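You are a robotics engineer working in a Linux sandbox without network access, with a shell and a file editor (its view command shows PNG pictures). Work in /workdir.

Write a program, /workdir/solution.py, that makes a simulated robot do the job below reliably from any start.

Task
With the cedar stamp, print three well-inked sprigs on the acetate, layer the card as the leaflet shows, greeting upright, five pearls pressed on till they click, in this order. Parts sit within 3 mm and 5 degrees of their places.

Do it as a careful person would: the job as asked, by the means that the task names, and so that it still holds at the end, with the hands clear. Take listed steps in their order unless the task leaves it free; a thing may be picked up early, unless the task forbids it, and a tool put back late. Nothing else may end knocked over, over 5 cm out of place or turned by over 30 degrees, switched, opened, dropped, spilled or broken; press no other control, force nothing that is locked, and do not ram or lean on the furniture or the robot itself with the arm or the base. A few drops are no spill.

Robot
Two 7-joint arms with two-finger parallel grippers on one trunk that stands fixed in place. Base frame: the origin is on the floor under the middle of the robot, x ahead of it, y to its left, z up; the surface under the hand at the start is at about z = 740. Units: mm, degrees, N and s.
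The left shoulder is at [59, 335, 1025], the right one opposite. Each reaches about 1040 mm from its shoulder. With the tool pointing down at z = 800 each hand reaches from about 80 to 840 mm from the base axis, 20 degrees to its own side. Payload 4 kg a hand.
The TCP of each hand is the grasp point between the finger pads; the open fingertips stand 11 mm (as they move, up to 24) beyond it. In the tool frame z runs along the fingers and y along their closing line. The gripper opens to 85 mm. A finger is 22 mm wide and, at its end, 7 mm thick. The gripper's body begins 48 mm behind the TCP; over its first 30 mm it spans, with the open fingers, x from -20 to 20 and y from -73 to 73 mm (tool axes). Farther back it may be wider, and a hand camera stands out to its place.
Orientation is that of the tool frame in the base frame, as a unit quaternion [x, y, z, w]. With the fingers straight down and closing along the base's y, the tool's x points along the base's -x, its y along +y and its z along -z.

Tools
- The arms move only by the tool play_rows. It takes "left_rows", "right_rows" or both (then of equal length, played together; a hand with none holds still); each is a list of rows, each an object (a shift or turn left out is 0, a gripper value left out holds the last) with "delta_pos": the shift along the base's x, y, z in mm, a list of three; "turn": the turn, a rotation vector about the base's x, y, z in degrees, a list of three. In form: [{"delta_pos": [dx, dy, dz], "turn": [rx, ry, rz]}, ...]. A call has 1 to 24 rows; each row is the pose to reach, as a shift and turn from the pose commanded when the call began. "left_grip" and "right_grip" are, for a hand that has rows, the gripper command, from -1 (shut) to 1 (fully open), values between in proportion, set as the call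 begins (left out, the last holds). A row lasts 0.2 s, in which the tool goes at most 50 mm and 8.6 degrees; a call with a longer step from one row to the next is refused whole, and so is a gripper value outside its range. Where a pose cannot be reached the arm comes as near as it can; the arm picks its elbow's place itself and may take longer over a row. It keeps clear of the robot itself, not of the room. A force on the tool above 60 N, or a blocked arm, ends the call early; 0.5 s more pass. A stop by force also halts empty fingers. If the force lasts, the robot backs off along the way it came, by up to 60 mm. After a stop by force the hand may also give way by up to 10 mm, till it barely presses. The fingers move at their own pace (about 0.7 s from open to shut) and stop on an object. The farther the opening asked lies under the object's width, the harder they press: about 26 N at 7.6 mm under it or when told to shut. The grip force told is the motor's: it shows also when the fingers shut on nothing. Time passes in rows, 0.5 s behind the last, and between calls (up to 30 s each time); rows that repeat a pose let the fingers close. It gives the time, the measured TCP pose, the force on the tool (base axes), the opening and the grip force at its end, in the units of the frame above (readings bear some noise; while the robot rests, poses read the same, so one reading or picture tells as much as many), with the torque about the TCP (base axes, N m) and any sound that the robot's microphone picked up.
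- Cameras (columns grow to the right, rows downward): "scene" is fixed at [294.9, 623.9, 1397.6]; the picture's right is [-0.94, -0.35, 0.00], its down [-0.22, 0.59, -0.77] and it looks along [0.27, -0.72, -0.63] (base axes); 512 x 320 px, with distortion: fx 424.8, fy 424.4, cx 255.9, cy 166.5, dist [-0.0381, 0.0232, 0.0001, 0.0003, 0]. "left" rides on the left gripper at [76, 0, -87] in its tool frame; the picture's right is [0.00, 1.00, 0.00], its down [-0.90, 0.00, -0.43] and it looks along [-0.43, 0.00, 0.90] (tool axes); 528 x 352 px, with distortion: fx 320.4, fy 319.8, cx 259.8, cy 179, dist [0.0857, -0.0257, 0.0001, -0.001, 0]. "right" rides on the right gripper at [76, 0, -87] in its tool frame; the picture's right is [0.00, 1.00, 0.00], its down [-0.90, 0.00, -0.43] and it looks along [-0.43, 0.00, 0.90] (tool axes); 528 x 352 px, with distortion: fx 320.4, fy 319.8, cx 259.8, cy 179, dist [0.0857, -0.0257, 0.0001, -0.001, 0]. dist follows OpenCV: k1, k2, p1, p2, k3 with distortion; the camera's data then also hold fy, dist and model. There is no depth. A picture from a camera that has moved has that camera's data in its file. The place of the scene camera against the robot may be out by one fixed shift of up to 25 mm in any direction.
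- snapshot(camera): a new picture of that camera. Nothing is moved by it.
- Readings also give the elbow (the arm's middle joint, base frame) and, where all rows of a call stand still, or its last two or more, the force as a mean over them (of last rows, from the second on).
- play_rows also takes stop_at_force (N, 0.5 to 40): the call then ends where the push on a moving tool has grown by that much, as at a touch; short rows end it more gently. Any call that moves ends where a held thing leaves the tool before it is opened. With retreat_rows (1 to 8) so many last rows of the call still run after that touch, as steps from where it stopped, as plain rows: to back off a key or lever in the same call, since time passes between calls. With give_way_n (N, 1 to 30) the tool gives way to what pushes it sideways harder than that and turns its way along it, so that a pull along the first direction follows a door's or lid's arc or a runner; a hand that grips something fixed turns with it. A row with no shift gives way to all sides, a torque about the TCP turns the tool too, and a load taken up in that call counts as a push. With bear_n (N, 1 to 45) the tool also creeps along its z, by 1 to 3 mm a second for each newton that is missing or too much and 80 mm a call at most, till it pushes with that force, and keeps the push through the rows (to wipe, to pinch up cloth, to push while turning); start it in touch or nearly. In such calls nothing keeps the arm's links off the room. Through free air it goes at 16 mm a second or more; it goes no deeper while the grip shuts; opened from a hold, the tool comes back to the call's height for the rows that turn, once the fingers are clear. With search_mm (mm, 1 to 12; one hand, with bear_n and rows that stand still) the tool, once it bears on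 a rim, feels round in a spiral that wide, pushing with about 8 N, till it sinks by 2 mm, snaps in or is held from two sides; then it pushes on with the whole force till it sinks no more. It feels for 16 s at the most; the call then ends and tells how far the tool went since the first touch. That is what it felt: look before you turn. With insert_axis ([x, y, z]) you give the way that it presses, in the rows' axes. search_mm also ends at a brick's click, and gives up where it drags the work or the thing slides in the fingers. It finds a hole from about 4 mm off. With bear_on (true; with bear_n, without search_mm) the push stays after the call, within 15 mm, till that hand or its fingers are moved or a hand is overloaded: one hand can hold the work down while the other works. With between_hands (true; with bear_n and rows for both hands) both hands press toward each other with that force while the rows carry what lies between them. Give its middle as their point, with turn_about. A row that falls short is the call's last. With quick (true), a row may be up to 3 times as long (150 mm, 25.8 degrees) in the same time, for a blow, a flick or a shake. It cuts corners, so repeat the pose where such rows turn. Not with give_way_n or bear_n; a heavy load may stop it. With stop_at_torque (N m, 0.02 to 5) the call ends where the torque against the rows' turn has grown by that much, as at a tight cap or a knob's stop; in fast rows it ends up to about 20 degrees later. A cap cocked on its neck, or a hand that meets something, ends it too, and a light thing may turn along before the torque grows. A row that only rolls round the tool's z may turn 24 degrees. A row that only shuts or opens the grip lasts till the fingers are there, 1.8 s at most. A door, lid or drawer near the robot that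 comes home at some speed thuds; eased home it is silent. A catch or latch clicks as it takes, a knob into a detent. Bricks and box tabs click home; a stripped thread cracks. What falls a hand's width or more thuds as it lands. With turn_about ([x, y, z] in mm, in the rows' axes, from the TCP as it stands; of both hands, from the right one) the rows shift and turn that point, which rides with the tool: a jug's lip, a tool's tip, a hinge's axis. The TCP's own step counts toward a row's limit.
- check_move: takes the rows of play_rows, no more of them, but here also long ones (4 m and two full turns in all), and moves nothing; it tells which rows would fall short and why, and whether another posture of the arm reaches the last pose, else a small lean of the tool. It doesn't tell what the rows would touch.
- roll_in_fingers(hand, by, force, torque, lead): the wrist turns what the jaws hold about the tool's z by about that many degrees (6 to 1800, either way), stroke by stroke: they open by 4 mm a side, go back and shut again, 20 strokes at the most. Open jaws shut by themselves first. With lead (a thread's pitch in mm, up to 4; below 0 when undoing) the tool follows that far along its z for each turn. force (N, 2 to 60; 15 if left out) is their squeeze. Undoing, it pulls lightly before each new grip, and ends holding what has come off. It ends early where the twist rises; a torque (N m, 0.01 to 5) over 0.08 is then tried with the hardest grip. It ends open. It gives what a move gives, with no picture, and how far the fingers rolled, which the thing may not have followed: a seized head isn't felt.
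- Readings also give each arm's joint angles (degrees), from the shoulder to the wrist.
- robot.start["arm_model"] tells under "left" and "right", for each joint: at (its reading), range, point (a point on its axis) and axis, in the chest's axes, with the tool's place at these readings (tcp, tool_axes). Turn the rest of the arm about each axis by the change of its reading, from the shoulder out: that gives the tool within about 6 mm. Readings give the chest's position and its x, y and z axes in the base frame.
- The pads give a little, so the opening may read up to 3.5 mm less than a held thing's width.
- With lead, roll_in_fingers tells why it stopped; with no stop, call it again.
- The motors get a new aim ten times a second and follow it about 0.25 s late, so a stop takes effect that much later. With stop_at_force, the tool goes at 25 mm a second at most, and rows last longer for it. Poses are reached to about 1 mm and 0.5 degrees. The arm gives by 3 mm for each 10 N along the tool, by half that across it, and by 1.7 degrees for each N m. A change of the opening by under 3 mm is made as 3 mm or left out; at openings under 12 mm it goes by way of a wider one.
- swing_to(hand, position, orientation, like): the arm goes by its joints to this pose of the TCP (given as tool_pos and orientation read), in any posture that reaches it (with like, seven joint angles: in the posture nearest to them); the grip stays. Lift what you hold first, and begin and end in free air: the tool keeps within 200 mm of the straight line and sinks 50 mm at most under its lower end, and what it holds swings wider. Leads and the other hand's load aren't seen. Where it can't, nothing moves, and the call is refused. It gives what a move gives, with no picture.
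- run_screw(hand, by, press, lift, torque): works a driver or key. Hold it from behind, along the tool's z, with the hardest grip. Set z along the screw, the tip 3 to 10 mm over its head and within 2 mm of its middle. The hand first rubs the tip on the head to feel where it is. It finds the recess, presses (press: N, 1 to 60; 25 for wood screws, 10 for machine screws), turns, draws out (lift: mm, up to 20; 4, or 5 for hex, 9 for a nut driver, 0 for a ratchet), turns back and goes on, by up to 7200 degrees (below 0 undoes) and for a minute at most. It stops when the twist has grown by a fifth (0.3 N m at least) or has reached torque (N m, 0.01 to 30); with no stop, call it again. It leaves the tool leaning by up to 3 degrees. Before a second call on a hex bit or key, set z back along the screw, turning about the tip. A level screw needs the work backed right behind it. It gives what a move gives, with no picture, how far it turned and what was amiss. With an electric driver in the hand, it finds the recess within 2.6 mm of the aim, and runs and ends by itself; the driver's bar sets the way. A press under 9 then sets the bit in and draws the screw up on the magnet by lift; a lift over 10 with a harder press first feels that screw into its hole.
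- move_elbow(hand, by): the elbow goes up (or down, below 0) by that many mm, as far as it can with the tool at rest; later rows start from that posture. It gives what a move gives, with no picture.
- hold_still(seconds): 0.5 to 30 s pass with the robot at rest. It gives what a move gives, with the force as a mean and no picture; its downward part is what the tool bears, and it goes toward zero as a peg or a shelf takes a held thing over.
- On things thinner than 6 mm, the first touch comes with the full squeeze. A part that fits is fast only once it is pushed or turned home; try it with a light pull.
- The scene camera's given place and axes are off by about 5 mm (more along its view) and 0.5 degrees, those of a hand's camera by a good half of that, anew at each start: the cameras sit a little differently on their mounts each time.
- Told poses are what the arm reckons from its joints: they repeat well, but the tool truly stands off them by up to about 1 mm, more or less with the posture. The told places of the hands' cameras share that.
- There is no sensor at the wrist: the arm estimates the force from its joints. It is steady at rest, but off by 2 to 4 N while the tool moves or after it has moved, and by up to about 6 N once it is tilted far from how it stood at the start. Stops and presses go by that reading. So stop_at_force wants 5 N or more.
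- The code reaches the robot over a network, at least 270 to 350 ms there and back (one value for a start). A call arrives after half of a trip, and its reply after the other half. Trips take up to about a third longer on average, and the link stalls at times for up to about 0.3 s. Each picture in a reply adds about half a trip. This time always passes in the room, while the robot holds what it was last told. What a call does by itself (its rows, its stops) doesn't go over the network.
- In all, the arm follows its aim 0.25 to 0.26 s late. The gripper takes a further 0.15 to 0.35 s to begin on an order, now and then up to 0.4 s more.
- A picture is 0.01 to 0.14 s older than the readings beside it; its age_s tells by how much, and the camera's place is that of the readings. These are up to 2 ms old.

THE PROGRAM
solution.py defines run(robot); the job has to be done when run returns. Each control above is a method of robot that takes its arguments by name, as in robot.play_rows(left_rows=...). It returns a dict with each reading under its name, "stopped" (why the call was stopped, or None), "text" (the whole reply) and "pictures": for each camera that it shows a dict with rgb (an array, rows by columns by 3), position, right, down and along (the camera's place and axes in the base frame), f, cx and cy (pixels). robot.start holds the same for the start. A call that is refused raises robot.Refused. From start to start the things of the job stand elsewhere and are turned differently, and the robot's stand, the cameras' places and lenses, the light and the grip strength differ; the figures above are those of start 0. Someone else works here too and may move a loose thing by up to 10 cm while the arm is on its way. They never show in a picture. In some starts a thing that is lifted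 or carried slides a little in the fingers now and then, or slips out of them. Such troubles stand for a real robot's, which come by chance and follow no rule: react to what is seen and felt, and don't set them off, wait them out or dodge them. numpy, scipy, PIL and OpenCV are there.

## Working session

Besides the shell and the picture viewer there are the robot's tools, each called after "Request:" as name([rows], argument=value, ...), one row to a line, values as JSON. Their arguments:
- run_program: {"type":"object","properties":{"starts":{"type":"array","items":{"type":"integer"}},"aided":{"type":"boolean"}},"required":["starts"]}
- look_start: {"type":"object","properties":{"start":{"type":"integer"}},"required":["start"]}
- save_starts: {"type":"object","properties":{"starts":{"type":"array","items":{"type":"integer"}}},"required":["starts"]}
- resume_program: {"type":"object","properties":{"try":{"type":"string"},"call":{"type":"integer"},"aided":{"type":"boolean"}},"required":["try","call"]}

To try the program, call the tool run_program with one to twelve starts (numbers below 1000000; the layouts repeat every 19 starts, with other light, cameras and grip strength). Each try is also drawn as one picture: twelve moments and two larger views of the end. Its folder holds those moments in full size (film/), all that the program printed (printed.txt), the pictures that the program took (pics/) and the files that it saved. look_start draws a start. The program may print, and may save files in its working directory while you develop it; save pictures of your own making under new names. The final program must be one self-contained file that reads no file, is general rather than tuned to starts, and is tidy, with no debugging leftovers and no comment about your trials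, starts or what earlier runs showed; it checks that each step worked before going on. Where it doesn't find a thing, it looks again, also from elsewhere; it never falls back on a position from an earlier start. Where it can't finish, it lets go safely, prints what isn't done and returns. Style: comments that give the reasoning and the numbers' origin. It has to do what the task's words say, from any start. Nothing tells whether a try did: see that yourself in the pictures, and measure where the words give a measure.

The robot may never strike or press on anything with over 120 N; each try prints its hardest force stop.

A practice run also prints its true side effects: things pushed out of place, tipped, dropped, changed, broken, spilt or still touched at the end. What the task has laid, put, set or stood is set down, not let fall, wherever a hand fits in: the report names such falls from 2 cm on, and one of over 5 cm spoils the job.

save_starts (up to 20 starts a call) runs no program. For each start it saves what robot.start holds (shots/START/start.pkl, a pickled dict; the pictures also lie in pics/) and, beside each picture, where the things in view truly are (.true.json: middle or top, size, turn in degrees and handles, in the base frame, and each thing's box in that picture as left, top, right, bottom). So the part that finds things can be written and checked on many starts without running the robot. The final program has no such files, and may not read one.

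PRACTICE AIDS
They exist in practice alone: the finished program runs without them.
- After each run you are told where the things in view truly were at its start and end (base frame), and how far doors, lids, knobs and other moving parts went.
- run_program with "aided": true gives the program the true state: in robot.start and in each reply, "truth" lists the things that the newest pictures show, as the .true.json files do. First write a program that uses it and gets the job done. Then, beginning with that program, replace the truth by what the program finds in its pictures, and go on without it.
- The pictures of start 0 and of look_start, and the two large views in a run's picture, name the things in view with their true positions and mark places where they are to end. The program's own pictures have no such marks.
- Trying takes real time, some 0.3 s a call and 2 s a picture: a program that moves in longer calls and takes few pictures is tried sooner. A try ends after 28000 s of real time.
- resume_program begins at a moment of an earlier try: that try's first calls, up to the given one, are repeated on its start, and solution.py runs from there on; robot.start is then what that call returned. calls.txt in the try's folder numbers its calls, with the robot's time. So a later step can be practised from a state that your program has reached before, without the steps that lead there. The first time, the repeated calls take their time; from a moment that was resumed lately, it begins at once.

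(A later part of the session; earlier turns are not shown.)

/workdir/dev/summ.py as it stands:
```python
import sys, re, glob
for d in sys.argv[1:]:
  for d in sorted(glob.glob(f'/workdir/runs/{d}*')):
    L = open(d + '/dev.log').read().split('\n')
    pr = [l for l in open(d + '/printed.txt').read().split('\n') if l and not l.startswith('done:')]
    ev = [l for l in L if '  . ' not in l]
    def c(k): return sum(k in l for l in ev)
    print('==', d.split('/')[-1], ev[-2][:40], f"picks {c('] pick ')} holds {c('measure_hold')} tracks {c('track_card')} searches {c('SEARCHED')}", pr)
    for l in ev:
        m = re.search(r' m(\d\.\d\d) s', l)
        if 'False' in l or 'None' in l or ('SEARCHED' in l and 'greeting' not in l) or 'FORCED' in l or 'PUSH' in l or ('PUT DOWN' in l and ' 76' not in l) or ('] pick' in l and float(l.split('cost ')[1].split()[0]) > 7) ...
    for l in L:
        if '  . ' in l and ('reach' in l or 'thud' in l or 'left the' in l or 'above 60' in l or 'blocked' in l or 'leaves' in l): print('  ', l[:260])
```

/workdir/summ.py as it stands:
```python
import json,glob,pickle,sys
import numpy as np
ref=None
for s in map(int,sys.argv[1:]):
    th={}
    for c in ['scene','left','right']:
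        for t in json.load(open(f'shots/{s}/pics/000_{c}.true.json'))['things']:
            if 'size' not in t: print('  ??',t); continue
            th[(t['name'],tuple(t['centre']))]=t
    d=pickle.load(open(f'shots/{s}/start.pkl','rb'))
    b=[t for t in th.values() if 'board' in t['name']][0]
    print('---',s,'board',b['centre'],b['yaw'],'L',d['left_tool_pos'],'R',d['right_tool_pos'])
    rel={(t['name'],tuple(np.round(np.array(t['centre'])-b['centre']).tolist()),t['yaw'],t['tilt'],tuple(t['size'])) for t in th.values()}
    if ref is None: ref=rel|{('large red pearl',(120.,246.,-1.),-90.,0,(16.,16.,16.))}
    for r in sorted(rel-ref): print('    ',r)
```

```bash
cd /workdir; python dev/summ.py 049; ls runs/049_start58; wc -l src/*.py
```

```text
== 049_start48 [415 t816] END cpu 40.828813712 picks 12 holds 29 tracks 17 searches 2 []
   [181 t369] measure_hold green band True [  0.06  -0.14 -17.72  90.04  -0.29   0.08] m0.77 s0.73 n143 at [672.2  -40.43 793.14  -0.13] TRUE [673.0, -41.0, 792.0] y0.0 t0 z[789.0, 794.0]
   [337 t649] spot pearl False [675.08 147.58 762.18   0.    -0.     0.  ] m0.92 s1.00 TRUE [740.0, 148.0, 754.0] y0.0 t0 z[746.0, 762.0]
   [340 t655] search SEARCHED pearl
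== 049_start49 [440 t813] END cpu 38.304048432 picks 12 holds 29 tracks 17 searches 2 []
   [397 t728] look_closer pearl False [740.57 197.15 762.17   0.     0.     0.  ] m0.04 s1.00 TRUE [740.0, 140.0, 754.0] y0.0 t0 z[746.0, 762.0]
   [400 t732] search SEARCHED pearl
== 049_start50 [441 t839] END cpu 44.365735726 picks 12 holds 29 tracks 17 searches 3 []
   [53 t131] search SEARCHED pearl
   [395 t746] spot pearl False [739.96 139.39 761.19  -0.     0.     0.  ] m0.39 s0.69 TRUE [673.0, 189.0, 754.0] y52.0 t0 z[746.0, 762.0]
   [398 t750] search SEARCHED pearl
== 049_start51 [436 t830] END cpu 39.782064163 picks 12 holds 29 tracks 17 searches 2 []
   [224 t437] look_closer acetate window False [540.27 159.72 754.87  -0.07  -0.02   0.03] m0.59 s0.78 TRUE [582.0, 113.0, 750.0] y-2.0 t0 z[746.0, 755.0]
   [229 t444] search SEARCHED acetate window
== 049_start52 [428 t800] END cpu 36.280599919 picks 12 holds 33 tracks 20 searches 0 []
   [190 t361] hangs_level => False
== 049_start53 [489 t894] END cpu 50.465210883 picks 14 holds 32 tracks 20 searches 3 ['the pearl slipped out of the fingers']
   [368 t641] search SEARCHED pearl
   [387 t684] search SEARCHED pearl
   [363 t631]   . r 2  [672.9, 85.9, 822.3] F [0.0, -0.2, -3.4] w 0.0 26.9 J7 14.9 ['stopped in row 2 (right hand): the held thing left the tool; the commanded pose is now the measured one']
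== 049_start54 [472 t879] END cpu 40.913555782 picks 12 holds 31 tracks 19 searches 3 []
   [420 t773] look_closer pearl False [741.06 147.6  761.96   0.    -0.    -0.  ] m0.83 s1.00 TRUE [740.0, 148.0, 754.0] y0.0 t0 z[746.0, 762.0]
   [423 t778] search SEARCHED pearl
   [447 t827] look_closer pearl False [740.63  89.59 761.96   0.    -0.    -0.01] m0.83 s1.00 TRUE [740.0, 90.0, 754.0] y0.0 t0 z[746.0, 762.0]
   [450 t832] search SEARCHED pearl
== 049_start55 [431 t804] END cpu 39.878144928 picks 12 holds 31 tracks 17 searches 0 []
== 049_start56 [450 t827] END cpu 36.867239599 picks 12 holds 31 tracks 19 searches 1 []
   [364 t644] look_closer pearl False [676.49 247.79 761.77   0.    -0.    -0.  ] m0.23 s1.00 TRUE [740.0, 248.0, 754.0] y0.0 t0 z[746.0, 762.0]
   [367 t649] search SEARCHED pearl
== 049_start57 [428 t791] END cpu 40.652807933 picks 12 holds 29 tracks 17 searches 0 []
   [271 t495] measure_hold gold frame True [ -0.13  57.37 -19.3  -89.7    0.31   0.25] m0.76 s0.43 n164 at [619.61 -89.23 772.73   0.58] TRUE [620.0, -89.0, 772.0] y1.0 t0 z[770.0, 774.0]
== 049_start58 [378 t692] END cpu 36.950085631 picks 11 holds 25 tracks 10 searches 1 ['the acetate window slipped out of the fingers', 'the acetate window slipped out of the fingers', 'the acetate window does not go down on its pegs; not done: the acetate window, the gold frame, the holly band, the greeting band, the pearls']
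   [52 t119] ink => False
   [249 t468] measure_hold acetate window False [  0.5  -57.39 -16.63 -89.83  -0.24  -0.08] m0.20 s0.47 n169 at [621.3  -91.29 796.29  -0.09] TRUE [619.0, -87.0, 777.0] y3.0 t14 z[756.0, 797.0]
   [249 t468] thread => False
   [255 t483] put_down PUT DOWN [540.92 109.66 754.33   0.01   0.     0.  ]
   [267 t501] track_card False [619.8  -90.49 750.67  -0.28  -0.    -0.01] m0.00 s0.00 TRUE [629.0, -97.0, 764.0] y-1.0 t0 z[746.0, 782.0]
   [267 t501] thread => False
   [273 t514] put_down PUT DOWN [541.32 110.77 754.65  -0.07   0.     0.  ]
   [285 t532] track_card False [619.8  -90.49 750.67  -0.28  -0.    -0.01] m0.00 s0.00 TRUE [629.0, -97.0, 764.0] y-1.0 t0 z[746.0, 782.0]
   [285 t532] thread => False
   [291 t544] put_down PUT DOWN [541.42 110.71 754.45  -0.23   0.     0.  ]
   [303 t563] track_card False [619.8  -90.49 750.67  -0.28  -0.    -0.01] m0.00 s0.00 TRUE [629.0, -97.0, 764.0] y-1.0 t0 z[746.0, 782.0]
   [303 t563] thread => False
   [309 t576] put_down PUT DOWN [542.57 111.86 754.6   -0.06   0.     0.  ]
   [321 t594] track_card False [619.8  -90.49 750.67  -0.28  -0.    -0.01] m0.00 s0.00 TRUE [629.0, -97.0, 764.0] y-1.0 t0 z[746.0, 782.0]
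   [321 t594] thread => False
   [327 t607] put_down PUT DOWN [543.08 110.35 754.36  -1.03   0.     0.  ]
   [340 t627] search SEARCHED acetate window
   [353 t648] track_card False [619.8  -90.49 750.67  -0.28  -0.    -0.01] m0.00 s0.00 TRUE [629.0, -97.0, 764.0] y-1.0 t0 z[746.0, 782.0]
   [353 t648] thread => False
   [359 t660] put_down PUT DOWN [542.84 109.81 754.37  -1.42   0.     0.  ]
   [372 t680] track_card False [619.8  -90.49 750.67  -0.28  -0.    -0.01] m0.00 s0.00 TRUE [629.0, -97.0, 764.0] y-1.0 t0 z[746.0, 782.0]
   [372 t680] thread => False
   [374 t684]   . l 7  [488.4, 103.3, 819.4] F [1.0, 0.0, -1.1] w 12.1 0.0 J7 60.9 ['stopped in row 7 (left hand): the held thing left the tool; the commanded pose is now the measured one']
== 049_start59 [462 t889] END cpu 39.806576719 picks 13 holds 30 tracks 18 searches 1 []
   [222 t417] measure_hold red band True [ -0.62   0.01 -17.49  89.65  -1.58   1.39] m0.77 s0.72 n110 at [574.33  59.19 774.59   0.19] TRUE [574.0, 59.0, 771.0] y0.0 t2 z[766.0, 775.0]
   [379 t699] press_pearl => False
   [389 t722] search SEARCHED pearl
calls.txt
dev.log
film
film.png
job0337.pkl
p001.pkl
p002.pkl
p003.pkl
p004.pkl
p005.pkl
p006.pkl
p007.pkl
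p008.pkl
p009.pkl
p010.pkl
p011.pkl
p012.pkl
p013.pkl
p014.pkl
p015.pkl
p016.pkl
p017.pkl
p018.pkl
p019.pkl
p020.pkl
p021.pkl
p022.pkl
p023.pkl
p024.pkl
p025.pkl
p026.pkl
p027.pkl
p028.pkl
p029.pkl
p030.pkl
p031.pkl
p032.pkl
p033.pkl
p034.pkl
p035.pkl
p036.pkl
p037.pkl
p038.pkl
p039.pkl
p040.pkl
p041.pkl
p042.pkl
p043.pkl
p044.pkl
p045.pkl
p046.pkl
p047.pkl
p048.pkl
p049.pkl
p050.pkl
p051.pkl
p052.pkl
p053.pkl
p054.pkl
p055.pkl
p056.pkl
p057.pkl
p058.pkl
p059.pkl
p060.pkl
p061.pkl
p062.pkl
p063.pkl
p064.pkl
p065.pkl
p066.pkl
p067.pkl
p068.pkl
p069.pkl
pics
printed.txt
solution.py
  127 src/a.py
  113 src/b.py
  503 src/c.py
  168 src/d.py
  823 src/e.py
 1734 total
```

```bash
cd /workdir; cat src/a.py src/b.py src/c.py
```

```text
"""Window card: stamp three sprigs, stack the layers on the pegs, press five pearls on.

Everything is found with the hand cameras. A colour template gives a thing's rough
place, and its known outline, fitted to the picture's edges, gives its pose. The holes
leave under 1 mm of play round the pegs, so a held layer and the card are measured in
one picture, where most errors of camera and arm cancel.

Units are mm, degrees and N. A pose is a 4 x 4 matrix in the base frame. A thing's own
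frame has its origin in the middle of its top face, x towards the card's upper edge,
y to the card's left and z up. A hand's frame is the tool's, turned so that z points up
as well: the fingers close along y, and the camera looks towards +x.
"""
import contextlib
import functools
import itertools
from dataclasses import dataclass, replace

import cv2
import numpy as np
from scipy.ndimage import gaussian_filter1d, median_filter
from scipy.spatial import cKDTree
from scipy.spatial.transform import Rotation

inv = np.linalg.inv
norm = np.linalg.norm


class Trouble(Exception):
    """A step could not be done; the text says why."""


class Lost(Trouble):
    """A thing is nowhere to be seen."""


class Dropped(Trouble):
    """What the hand held is gone."""


# ---------------------------------------------------------------- poses

def pose(x=0.0, y=0.0, z=0.0, yaw=0.0, pitch=0.0, roll=0.0):
    matrix = np.eye(4)
    matrix[:3, :3] = Rotation.from_euler("ZYX", [yaw, pitch, roll], degrees=True).as_matrix()
    matrix[:3, 3] = x, y, z
    return matrix


def from_vector(vector):
    """The pose for a shift and a rotation vector."""
    matrix = np.eye(4)
    matrix[:3, :3] = cv2.Rodrigues(np.radians(np.asarray(vector[3:6], float)))[0]
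    matrix[:3, 3] = vector[:3]
    return matrix


def to_vector(matrix):
    return np.r_[matrix[:3, 3], Rotation.from_matrix(matrix[:3, :3]).as_rotvec(degrees=True)]


def carry(frame, points):
    """Points given in a frame, in that frame's parent."""
    return np.asarray(points, float) @ frame[:3, :3].T + frame[:3, 3]


def shifted(frame, x=0.0, y=0.0, z=0.0):
    """A pose moved along the base's axes."""
    return pose(x, y, z) @ frame


def wrap(angle):
    return (angle + 180) % 360 - 180


def yaw_of(frame):
    return np.degrees(np.arctan2(frame[1, 0], frame[0, 0]))


def tilt_of(frame):
    return np.degrees(np.arccos(np.clip(frame[2, 2], -1, 1)))


def levelled(frame, z=None):
    return pose(frame[0, 3], frame[1, 3], frame[2, 3] if z is None else z, yaw_of(frame))


def gap(first, second):
    """How far two poses are apart: (mm, degrees)."""
    vector = to_vector(inv(first) @ second)
    return norm(vector[:3]), norm(vector[3:])


def grid(half_x, half_y, step, z=0.0):
    """Points of a plane, as rows along x and columns along y, centred on the origin."""
    xs, ys = (np.arange(-int(half / step), int(half / step) + 1) * step for half in (half_x, half_y))
    x, y = np.meshgrid(xs, ys, indexing="ij")
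    return np.dstack([x, y, np.full(x.shape, z)])


def corners(half_x, half_y, *heights):
    return list(itertools.product((-half_x, half_x), (-half_y, half_y), heights))


def in_box(points, x, y, half_x, half_y):
    return (abs(points[..., 0] - x) <= half_x) & (abs(points[..., 1] - y) <= half_y)


def least_squares(misfit, prior, start, noise, rounds=4):
    """Gauss-Newton. Misfits well beyond the noise lose their weight; priors never do.

    The errors along an outline are far from independent, so however many samples there
    are, they count as 30.
    """
    def both(x):
        return np.r_[misfit(x) / noise, prior(x)]

    x = np.array(start, float)
    count = len(misfit(x))
    for _ in range(rounds):
        errors = both(x)
        slopes = np.array([both(x + 0.02 * axis) - errors for axis in np.eye(len(x))]).T / 0.02
        weights = np.ones(len(errors))
        weights[:count] = min(1, 30 / max(count, 1)) / (1 + (errors[:count] / 2) ** 2) ** 2
        weighted = slopes.T * weights
        x -= np.linalg.solve(weighted @ slopes, weighted @ errors)
    return x


# ---------------------------------------------------------------- pictures

def tip_length(opening):
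    """How far the fingertips stand beyond the TCP; they swing back as they open."""
    return np.interp(opening, [0, 20, 30, 42.5, 60, 85.3], [23.9, 24, 23.5, 22.2, 18.7, 10.8])


class Camera:
    """A hand camera: how it really sits on its hand, and how it sees the board's wood."""

    def __init__(self, data, hand):
        self.on_hand = inv(hand) @ self.told_pose(data)
        self.offset = np.zeros(3)  # from its told places to the arm's readings, in the base frame
        self.error = np.zeros(6)   # from its told pose to the true one
        self.wood = None
        self.notes = None  # the card's printed notes as this camera sees them

    @staticmethod
    def told_pose(data):
        frame = pose(*data["position"])
        axes = np.array([data["right"], data["down"], data["along"]]).T
        frame[:3, :3] = Rotation.from_matrix(axes).as_matrix()
        return frame

    def learn_offset(self, pictures):
        """Told places lie up to 2 mm off the arm's readings, and moves go by those. With the
        hand turned several ways, that offset can be told from the camera's place on the hand."""
        terms = np.vstack([np.hstack([picture.hand[:3, :3], -np.eye(3, 2)]) for picture in pictures])
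        told = np.concatenate([picture.told[:3, 3] - picture.tcp for picture in pictures])
        self.on_hand[:3, 3], self.offset[:2] = np.split(np.linalg.lstsq(terms, told, rcond=None)[0], [3])

    def learn_wood(self, pictures):
        """The commonest warm colour is the board. Colours taken against it hold in any light."""
        logs = np.concatenate([picture.logs[picture.clear > 0] for picture in pictures])
        warm = logs[(logs[:, 0] > logs[:, 1]) & (logs[:, 1] > logs[:, 2] + 0.05) & (logs[:, 1] > 4)]
        if len(warm) < 1000:
            raise Trouble("the board is not in view")
        hues = -np.diff(warm, axis=1)
        counts, *bins = np.histogram2d(*hues.T, bins=40, range=[[0, 0.8], [0, 0.8]])
        peak = np.unravel_index(cv2.GaussianBlur(counts, (0, 0), 1.5).argmax(), counts.shape)
        near = norm(hues - [edges[k] + 0.01 for edges, k in zip(bins, peak)], axis=1) < 0.06
        self.wood = np.median(warm[near], axis=0)


class Picture:
    """One picture, looked up by points in space. The hand's own fingers count as unseen."""

    def __init__(self, data, camera, tcp, opening):
        self.camera = camera
        self.told, self.tcp = camera.told_pose(data), tcp
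        self.focal = np.array([data["f"], data.get("fy", data["f"])])
        self.centre = np.array([data["cx"], data["cy"]])
        self.lens = data.get("dist", np.zeros(5))
        self.rgb = cv2.GaussianBlur(data["rgb"].astype(np.float32), (0, 0), 0.6)
        self.logs = np.log(self.rgb + 4)
        self.clear = np.zeros(self.rgb.shape[:2], np.uint8)
        self.clear[2:-2, 2:-2] = 1
        self.hide_fingers(opening)

    @property
    def hand(self):
        """The hand's pose. The camera's told pose is steadier than the arm's own reading."""
        return shifted(self.told, *self.camera.offset) @ inv(self.camera.on_hand)

    @property
    def eye(self):
        return self.hand @ self.camera.on_hand @ from_vector(self.camera.error)

    def project(self, points, eye=None):
        eye = self.eye if eye is None else eye
        x, y, depth = np.moveaxis((np.asarray(points, float) - eye[:3, 3]) @ eye[:3, :3], -1, 0)
        x, y = x / np.maximum(depth, 1), y / np.maximum(depth, 1)
        k1, k2, p1, p2, k3 = self.lens
        r = np.minimum(x * x + y * y, 2)  # the lens polynomial folds back outside the picture
        bulge = 1 + r * (k1 + r * (k2 + r * k3))
        return np.stack([x * bulge + 2 * p1 * x * y + p2 * (r + 2 * x * x),
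                         y * bulge + 2 * p2 * x * y + p1 * (r + 2 * y * y)], -1) * self.focal + self.centre

    def hide(self, body):
        """Counts all that lies behind a convex body, given by its corners, as unseen."""
        cv2.fillConvexPoly(self.clear, cv2.convexHull(np.round(self.project(body)).astype(np.int32)), 0)

    def hide_fingers(self, opening):
        inner, tip = opening / 2 - 0.5, tip_length(opening)
        # Cross-sections (half width, y from, y to, depth) of finger and link, with 1 mm to spare.
        finger = [(10, inner, inner + 9, tip + 1), (12, inner, inner + 9, tip - 3),
                  (9, inner, inner + 16, tip - 5), (12, inner, inner + 15, tip - 39)]
        link = [(13, inner + 3, inner + 24, tip - 41), (19, 8 + inner / 4, 52 + inner / 2, -52)]
        for side, sections in itertools.product((-1, 1), (finger, link)):
            self.hide(carry(self.hand, [(x, side * y, -depth) for half, *ys, depth in sections
                                        for x in (-half, half) for y in ys]))

    def at_height(self, frame, z):
        """A pose slid along its line of sight to another height."""
        ray = frame[:3, 3] - self.eye[:3, 3]
        return shifted(frame, *(ray * (z - frame[2, 3]) / ray[2]))

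    def at(self, image, pixels):
        """An image of this picture's size, read at any array of pixel positions."""
        rows = np.clip(pixels, -50, 5000).astype(np.float32).reshape(pixels.shape[0], -1, 2)
        values = cv2.remap(image, rows, None, cv2.INTER_LINEAR)
        return values.reshape(pixels.shape[:-1] + image.shape[2:])

    def colours(self, points):
        """(lightness, red over green, green over blue) as logarithms against the wood, and
        whether each point is in view."""
        return self.colours_at(self.project(points))

    def colours_at(self, pixels):
        logs = self.at(self.logs, pixels) - self.camera.wood
        return np.concatenate([logs.mean(-1, keepdims=True), -np.diff(logs)], -1), self.at(self.clear, pixels) > 0


# ---------------------------------------------------------------- the things

# Sizes were measured in calibrated pictures, heights by touch.
BOARD_THICK, RAIL_HIGH, CARD_THICK = 6, 9, 5
PEGS = [(x, y) for x in (-56, 56) for y in (56, -56)]
PEG_RADIUS, HOLE_RADIUS = 3.0, 3.75
SHOULDER, PIN_TOP = 23, 31  # above the card: there a peg narrows to a pin, and the pin ends
PEARL_RADIUS, PEARL_HIGH = 8, 16
# The sprig's pairs of twigs: root on the stem, reach to the side, rise towards the tip.
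SPRIG_TWIGS = [(-10.4, 10.8, 7.2), (-5.8, 11.7, 9.2), (-0.9, 9.6, 9.8), (3.7, 6.5, 8.7), (7.4, 3.0, 7.2)]

# Colours as ranges of (lightness, red over green, green over blue) against the wood.
GOLD = (-2, 2), (-0.2, 0.4), (0.3, 3)
RED = (-2, 1), (0.28, 3), (-1, 0.3)
GREEN = (-1.4, 0.2), (-1.5, -0.3), (-0.06, 0.6)
WHITE = (-0.15, 2), (-0.22, 0.0), (-0.5, -0.07)
PAPER = (-0.5, 0.4), (-0.16, -0.035), (-0.01, 0.18)
DARK = (-4, -0.6), (-0.7, 0.1), (-0.6, 0.6)
UP = np.array([0.0, 0.0, 1.0])


def likeness(colours, ranges):
    """1 inside the ranges, 0 outside, with a soft border."""
    low, high = np.array(ranges).T
    return np.clip(0.5 + np.minimum(colours - low, high - colours) / [0.2, 0.05, 0.06], 0, 1).prod(-1)


# An outline is an array of samples, each (point, direction out of the material, tangent).

def box_outline(half_x, half_y, outward=1):
    samples = []
    for normal, far, half in (((1, 0, 0), half_x, half_y), ((0, 1, 0), half_y, half_x),
                              ((-1, 0, 0), half_x, half_y), ((0, -1, 0), half_y, half_x)):
        normal, tangent = np.array(normal), np.cross(UP, normal)
        for along in np.linspace(2 - half, half - 2, int(min(half, 20 + half / 4))):
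            samples.append((far * normal + along * tangent, outward * normal, tangent))
    return np.array(samples, float)


def arc_outline(centre, radius, first, second, span, count, outward=1):
    """A circle's arc in the plane of two unit vectors, up to span degrees each side of the first."""
    angles = np.radians(np.linspace(-span, span, count))[:, None]
    radial = np.cos(angles) * first + np.sin(angles) * second
    tangent = np.cos(angles) * second - np.sin(angles) * first
    return np.stack([centre + radius * radial, outward * radial, tangent], 1)


def post_outline(foot, radius, height, eye):
    """Both flanks and the foot of an upright cylinder, as an eye sees them."""
    toward = (eye - foot) * [1, 1, 0] + 1e-6
    toward /= norm(toward)
    side = np.cross(UP, toward)
    left, right = ([(foot + sign * radius * side + z * UP, sign * side, UP)
                    for z in np.linspace(1, height - 1, 8)] for sign in (1, -1))
    arc = arc_outline(foot, radius, toward if eye[2] > foot[2] else -toward, side, 80, 14)
    arc[:, 1] -= UP
    return np.concatenate([right[::-1], arc, left])


@dataclass(frozen=True)
class Slab:
    """A flat thing with a rectangular top."""
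    name: str
    half_x: float
    half_y: float
    thick: float
    colour: tuple
    period: int           # the turn after which it looks the same
    holes: tuple = ()
    window: float = 0     # half the width of a frame's opening
    squash: float = 0     # how much narrower it gets in the fingers
    marks: tuple = ()     # patches (x, y, half x, half y, colour channel, least step from the plain face)

    @property
    def rim_colour(self):
        return self.colour

    @property
    def width(self):
        """What the fingers span: the narrow way across, or one rim of a frame."""
        return self.half_x - self.window if self.window else 2 * min(self.half_x, self.half_y)

    def face(self, points, margin=0.0):
        inside = in_box(points, 0, 0, self.half_x + margin, self.half_y + margin)
        return inside & ~in_box(points, 0, 0, self.window - margin, self.window - margin) if self.window else inside

    def outline(self, eye):
        pieces = [box_outline(self.half_x, self.half_y)]
        if self.window:
            pieces.append(box_outline(self.window, self.window, -1))
        pieces += [arc_outline((x, y, 0), HOLE_RADIUS, *np.eye(3)[:2], 171, 20, -1) for x, y in self.holes]
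        return np.concatenate(pieces)


class Card(Slab):
    """The card back. Its paper hardly differs from the wood, so its pegs are its outline."""

    rim_colour = GOLD

    def outline(self, eye):
        # Blur lifts a dark peg's foot: by parallax the paper lies 0.3 mm under it.
        return np.concatenate([post_outline(np.array([x, y, 0.3]), PEG_RADIUS, SHOULDER - 2, eye)
                               for x, y in PEGS])


class Pearl(Slab):
    """A cylinder under a half sphere. Its flanks mirror the board and look a little thin."""

    def face(self, points, margin=0.0):
        return norm(points[..., :2], axis=-1) <= PEARL_RADIUS + margin

    def outline(self, eye):
        middle = -PEARL_RADIUS * UP
        ray = (middle - eye) / norm(middle - eye)
        crown = UP - ray[2] * ray + 1e-6
        crown /= norm(crown)
        return np.concatenate([post_outline(-PEARL_HIGH * UP, PEARL_RADIUS - 0.2, PEARL_HIGH - PEARL_RADIUS, eye),
< truncated lines 359-450 >
... edges
    return ((picture.project(carry(frame, points), eye) - hits) * normals).sum(1)


@dataclass
class Fit:
    frame: np.ndarray
    match: float  # share of the features in view that lie where the pose says
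    seen: float   # share of the features that is in view


def fit_outline(pictures, shape, guess, spread, reaches=(5, 3, 1.5, 1), pivot=np.eye(4)):
    """The pose near a guess at which a shape's outline lies on the pictures' edges.

    spread is how far the guess may be out, along and about the axes of a pivot on the thing.
    Blur makes a bright thing look a little too wide, and so too near; that width is a seventh
    unknown (pixels).
    """
    before, after = guess @ pivot, inv(pivot)

    def frame(x):
        return before @ from_vector(x) @ after

    def misfit(x):
        return np.concatenate([edge_misfit(p, frame(x), found) for p, found in zip(pictures, edges)]) + x[6]

    x = np.zeros(7)
    for reach in reaches:
        edges = [find_edges(picture, frame(x), shape, reach) for picture in pictures]
        seen = sum(found[3] for found in edges)
        if not seen:
            return Fit(guess, 0.0, 0.0)
        x = least_squares(misfit, lambda x: x / [*spread, 0.3], x, 0.5 * reach)
    match = (abs(misfit(x)) < 0.9 * reaches[-1]).sum() / seen
    return Fit(frame(x), match, seen / len(pictures) / len(shape.outline(UP)))


def calibrate(pictures, fits, height):
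    """Finds a camera's mounting error from fits of the pegs seen from several sides.

    Returns the card's fit, with the match of the worst view. The card's height is given,
    as the views cannot tell it from the camera's.
    """
    camera, card = pictures[0].camera, levelled(fits[0].frame, height)
    edges = [find_edges(picture, fit.frame, CARD, 1) for picture, fit in zip(pictures, fits)]
    spread = [4, 4, 4, 0.6, 0.6, 0.6, 9, 9, 9]  # twice the mounts' told scatter; the card is free

    def misfits(x):
        frame = card @ pose(x[6], x[7], 0, x[8])
        mount = camera.on_hand @ from_vector(x[:6])
        return [edge_misfit(picture, frame, found, picture.hand @ mount) for picture, found in zip(pictures, edges)]

    camera.learn_offset(pictures)
    x = np.r_[camera.error, 0, 0, 0]
    for noise in (20, 3, 0.5):
        x = least_squares(lambda x: np.concatenate(misfits(x)), lambda x: x / spread, x, noise)
    camera.error = x[:6]
    match = min((abs(errors) < 1.5).sum() / max(found[3], 1) for errors, found in zip(misfits(x), edges))
    return Fit(card @ pose(x[6], x[7], 0, x[8]), match, 1.0)


# ---------------------------------------------------------------- searching

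def sprig(points, width):
    """The sprig, tip towards +x, drawn with lines of that width: 1 on a line, 0 off it."""
    t = np.linspace(0, 1, 60)[:, None]
    lines = [np.hstack([31.5 * t - 16.2, 0 * t])]
    lines += [np.hstack([root + rise * t ** 1.5, reach * t]) for root, reach, rise in SPRIG_TWIGS]
    folded = np.stack([points[..., 0], abs(points[..., 1])], -1)
    return np.exp(-0.5 * (cKDTree(np.vstack(lines)).query(folded)[0] / width) ** 2).astype(np.float32)


def detail(image, seen, fine, coarse):
    """What is left of an image between two blurs (pixels): lines without light and shade."""
    seen = seen.astype(np.float32)
    fine, coarse = (cv2.GaussianBlur(image * seen, (0, 0), s) / (cv2.GaussianBlur(seen, (0, 0), s) + 1e-3)
                    for s in (fine, coarse))
    return (fine - coarse) * seen


class Pattern:
    """A drawing on a thing's top. Small patches of it are found in a picture one by one,
    so that it may be partly hidden."""

    STEP = 0.35  # about a pixel of a close picture

    def __init__(self, points, image, patch):
        self.points, self.image, self.half = points, image, int(patch / 2 / self.STEP)
        inner = np.zeros(image.shape, np.uint8)
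        inner[self.half:-self.half, self.half:-self.half] = 1
        spots = cv2.goodFeaturesToTrack(image, 150, 0.03, self.half * 0.7, mask=inner, blockSize=self.half)
        self.spots = [] if spots is None else spots[:, 0, ::-1].astype(int)

    @classmethod
    def learn(cls, pictures, frames, half_x, half_y, patch):
        points = grid(half_x, half_y, cls.STEP)
        views = [cls.lines(picture, carry(frame, points)) for picture, frame in zip(pictures, frames)]
        return cls(points, np.mean([lines for lines, _ in views], 0), patch)

    @staticmethod
    def lines(picture, points):
        colours, seen = picture.colours(points)
        return detail(colours[..., 0], seen, 0.7, 6), seen

    def find_patches(self, picture, frame, reach):
        """The drawing's points, the pixels where they were found, and how many were in view."""
        slack = int(reach / self.STEP) + 1
        half_x, half_y = self.points[-1, -1, :2] + (slack + 0.5) * self.STEP
        view, seen = self.lines(picture, carry(frame, grid(half_x, half_y, self.STEP)))
        points, moves, count = [], [], 0
        for i, j in self.spots:
            top, left, size = i - self.half, j - self.half, 2 * self.half + 1
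            area = np.s_[top:top + size + 2 * slack, left:left + size + 2 * slack]
            if seen[area].mean() < 0.9:
                continue
            count += 1
            scores = cv2.matchTemplate(view[area], self.image[top:top + size, left:left + size], cv2.TM_CCOEFF_NORMED)
            a, b = np.unravel_index(scores.argmax(), scores.shape)
            if scores[a, b] > 0.55 and 0 < a < 2 * slack and 0 < b < 2 * slack:
                points.append(self.points[i, j])
                peak = a + crest(*scores[a - 1:a + 2, b]), b + crest(*scores[a, b - 1:b + 2])
                moves.append((peak[0] - slack, peak[1] - slack, 0))
        points, moves = np.reshape(points, (-1, 3)), np.reshape(moves, (-1, 3))
        return points, picture.project(carry(frame, points + moves * self.STEP)), count

    def fit(self, pictures, guess, spread, reaches=(3, 1.2)):
        def misfit(x):
            return np.concatenate([(picture.project(carry(guess @ from_vector(x), points)) - hits).ravel()
                                   for picture, (points, hits, _) in zip(pictures, found)])

        x = np.zeros(6)
        for reach in reaches:
            found = [self.find_patches(picture, guess @ from_vector(x), reach) for picture in pictures]
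            if sum(len(points) for points, _, _ in found) < 5:
                return Fit(guess, 0.0, 0.0)
            for noise in (reach, 0.3):
                x = least_squares(misfit, lambda x: x / spread, x, noise)
        good = (norm(misfit(x).reshape(-1, 2), axis=1) < 1).sum()
        in_view = sum(count for _, _, count in found)
        return Fit(guess @ from_vector(x), good / in_view, good / len(pictures) / len(self.spots))


@functools.cache
def drawn_sprig():
    points = grid(18, 15, Pattern.STEP)
    return Pattern(points, detail(-sprig(points, 0.6), np.ones(points.shape[:2]), 0.7, 6), 11)


@functools.cache
def templates(shape):
    """(grid step, [(yaw, template)]) for a shape at every turn that looks different."""
    if shape is STAMP:
        points = grid(14, 14, 1)  # within the top at any turn
        drawings = [(yaw, -sprig(carry(pose(yaw=-yaw), points), 0.9)) for yaw in range(0, 360, 6)]
        return 1, [(yaw, detail(drawn, np.ones_like(drawn), 0.3, 2.5)) for yaw, drawn in drawings]
    step = 1 if shape is PEARL else 2
    radius = np.hypot(shape.half_x, shape.half_y) + 10
    turned = []
    for yaw in range(0, min(shape.period, 180), 3):
        points = carry(pose(yaw=-yaw), grid(radius, radius, step))
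        face, ring = shape.face(points), shape.face(points, 9) & ~shape.face(points, 4)
        turned.append((yaw, (face / face.sum() - ring / ring.sum()).astype(np.float32)))
    return step, turned


def candidates(picture, shape, height, count):
    """Rough poses at a height, best first, anywhere in a picture.

    A place scores where the shape's face has its colour and the ring round it has not.
    The stamp is as pale as the board, so it is told by the sprig drawn on its top.
    """
    step, turned = templates(shape)
    margin = len(turned[0][1]) // 2
    span = 1.2 * (picture.eye[2, 3] - height) + margin * step  # as far as the lens sees from up there
    points = grid(span, span, step) + (*picture.hand[:2, 3], height)
    colours, seen = picture.colours(points)
    if not seen.any():
        return []
    box = tuple(slice(max(ks.min() - margin, 0), ks.max() + margin + 1) for ks in np.nonzero(seen))
    points, colours, seen = points[box], colours[box], seen[box]
    if min(seen.shape) <= 2 * margin:
        return []
    if shape is STAMP:  # hard edges are clipped, and noise keeps blank places from matching by chance
        evidence = detail(colours[..., 0], seen, 0.6, 2.5).clip(-0.1, 0.1)
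        evidence = evidence + np.random.default_rng(0).normal(0, 0.01, seen.shape)
        method = cv2.TM_CCOEFF_NORMED
    else:
        evidence, method = np.where(seen, likeness(colours, shape.colour), 0.2), cv2.TM_CCORR
    scores = np.array([cv2.matchTemplate(evidence.astype(np.float32), t, method) for _, t in turned])
    best, yaws, found = scores.max(0), scores.argmax(0), []
    while len(found) < count and best.max() > 0.3:
        i, j = np.unravel_index(best.argmax(), best.shape)
        found.append(pose(*points[i + margin, j + margin], turned[yaws[i, j]][0]))
        cv2.circle(best, (int(j), int(i)), int(max(min(shape.half_x, 25) + 6, shape.half_y / 2) / step), 0, -1)
    return found


def marks_shown(picture, shape, frame):
    """Whether a band bears its own decoration, the right way round, or none if it is to be blank."""
    def patch(x, y, half_x, half_y):
        colours, seen = picture.colours(carry(frame @ pose(x, y), grid(half_x, half_y, 0.5)))
        return colours[seen] if seen.mean() > 0.5 else np.full((1, 3), np.nan)

    if shape is BLANK:
        return patch(0, 0, 6, 40)[:, 1].std() < 0.02
    for x, y, half_x, half_y, channel, least in shape.marks:
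        plain = np.median(np.vstack([patch(side, y, 0.5, half_y + 4) for side in (-9, 9)]), 0)
        if not (patch(x, y, half_x, half_y).mean(0) - plain)[channel] / least >= 1:
            return False
    return True


def shows_print(picture, frame):
    """Whether there is a sprig on the film. Wet ink may shine, so its lightness tells nothing,
    but it is at least 0.04 cooler in hue than the wood beside it."""
    points = grid(19, 16, 0.5)
    colours, seen = picture.colours(carry(frame, points))
    warmth = colours[..., 1] + colours[..., 2]
    on, off = seen & (sprig(points, 1) > 0.5), seen & (sprig(points, 2) < 0.3)
    return on.any() and off.any() and warmth[on].mean() - np.median(warmth[off]) < -0.02


def colour_share(picture, shape, points):
    colours, shown = picture.colours(points)
    return likeness(colours[shown], shape.colour).sum() / max(shown.sum(), 1)


def refine(pictures, shape, guess, seen=0.6, fallen=False):
    """The fit of a resting thing near a guess, or None if the pictures do not bear it out."""
    picture, least = pictures[-1], 0.72
    if shape is STAMP:
        spread = [4, 4, 5, 8, 8, 6] if fallen else [4, 4, 0.5, 0.2, 0.2, 6]
        fit = drawn_sprig().fit(pictures, guess, spread, (2.2, 1.2))
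        return fit if fit.seen > 0.45 else None
    if shape is PEARL and tilt_of(guess) > 60:
        # It may as well be wedged at any angle, so little more is asked than a red lump of its size.
        fit = fit_outline(pictures, shape, guess, [5, 5, 3, 0.1, 0.1, 20], (4, 2.5, 1.5, 1), inv(ON_ITS_SIDE))
        least = 0.3
        if colour_share(picture, shape, carry(fit.frame @ inv(ON_ITS_SIDE), grid(4, 5, 1, -PEARL_RADIUS))) < 0.6:
            return None
    elif shape is PEARL:  # too small to show its height; a fold of red cloth can match three quarters of it
        fit = fit_outline(pictures, shape, guess, [5, 5, 0.3, 0.1, 0.1, 0.1], (4, 2.5, 1.5, 1))
        least = least if fallen else 0.85
    elif shape is PAD:  # black on black: its edges do not show its height
        fit, least = fit_outline(pictures, shape, guess, [8, 8, 0.5, 0.3, 0.3, 5], (5, 3, 2)), 0.6
        fit.match *= colour_share(picture, shape, carry(fit.frame, grid(shape.half_x - 3, shape.half_y - 3, 3)))
    else:
        fit = fit_outline(pictures, shape, guess, [8, 8, 10, 8, 8, 5] if fallen else [8, 8, 6, 3, 3, 5])
    return fit if fit.match > least and fit.seen > seen and marks_shown(picture, shape, fit.frame) else None


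def guesses(picture, shape, rough, floor, fallen):
    """Yields the poses in which a thing may lie at a place in a picture, the likeliest first."""
    if shape is PEARL:  # the place is that of its middle
        upright = shifted(picture.at_height(rough, floor + PEARL_RADIUS), z=PEARL_RADIUS)
        yield upright
        for yaw in range(0, 360, 30) if fallen else ():
            yield upright @ pose(yaw=yaw) @ pose(2) @ ON_ITS_SIDE
        return
    if shape is CARD:  # its pegs are so thin that a guess must be good to 3 mm
        for x, y in itertools.product((0, -4, 4), repeat=2):
            yield shifted(picture.at_height(rough, floor + shape.thick), x, y)
        return
    ways = [pose()]  # their z lifts the guess along the line of sight
    if fallen:  # on top of something, or on an edge of it
        leans = (0, 0), (0, 14), (0, -14), (14, 0), (-14, 0)
        ways = [pose(0, 0, lift, 0, *lean) for lean in leans for lift in (0, 12, 24)]
        if shape.holes and not shape.window:  # a band propped against pegs, whose rough place is less sure
            ways += [pose(side * x, y, 12, 0, side * 45) for y in (0, -6, 6) for x in (0, 3) for side in (1, -1)]
    top = floor + shape.thick + (RAIL_HIGH / 2 if shape.holes else 0)
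    for way, turn in itertools.product(ways, (0, 180) if shape.period == 360 and shape.holes else (0,)):
        yield picture.at_height(rough, top + way[2, 3]) @ pose(yaw=turn) @ shifted(way, z=-way[2, 3])


def recognise(picture, thing, floor, seen=0.6):
    """Yields the fits of a thing in a picture, best first.

    floor(point) is the height of what lies under a point. Of the turns that look alike,
    a fit has the one nearest to the last pose's.
    """
    shape = thing.shape
    height = floor(thing.frame[:3, 3]) + (PEARL_RADIUS if shape is PEARL else shape.thick + 3)
    for rough in candidates(picture, shape, height, 12 if shape is PEARL else 6):
        fits = []
        for guess in guesses(picture, shape, rough, floor(rough[:3, 3]), thing.fallen):
            fits += filter(None, [refine([picture], shape, guess, seen, thing.fallen)])
            if fits and fits[-1].match > 0.95 and shape is not PEARL:
                break
        if fits:
            fit = max(fits, key=lambda fit: fit.match)
            if tilt_of(fit.frame) < 60:
                turns = round(wrap(yaw_of(thing.footing) - yaw_of(fit.frame)) / shape.period)
                fit.frame = fit.frame @ pose(yaw=turns * shape.period)
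            yield fit
```

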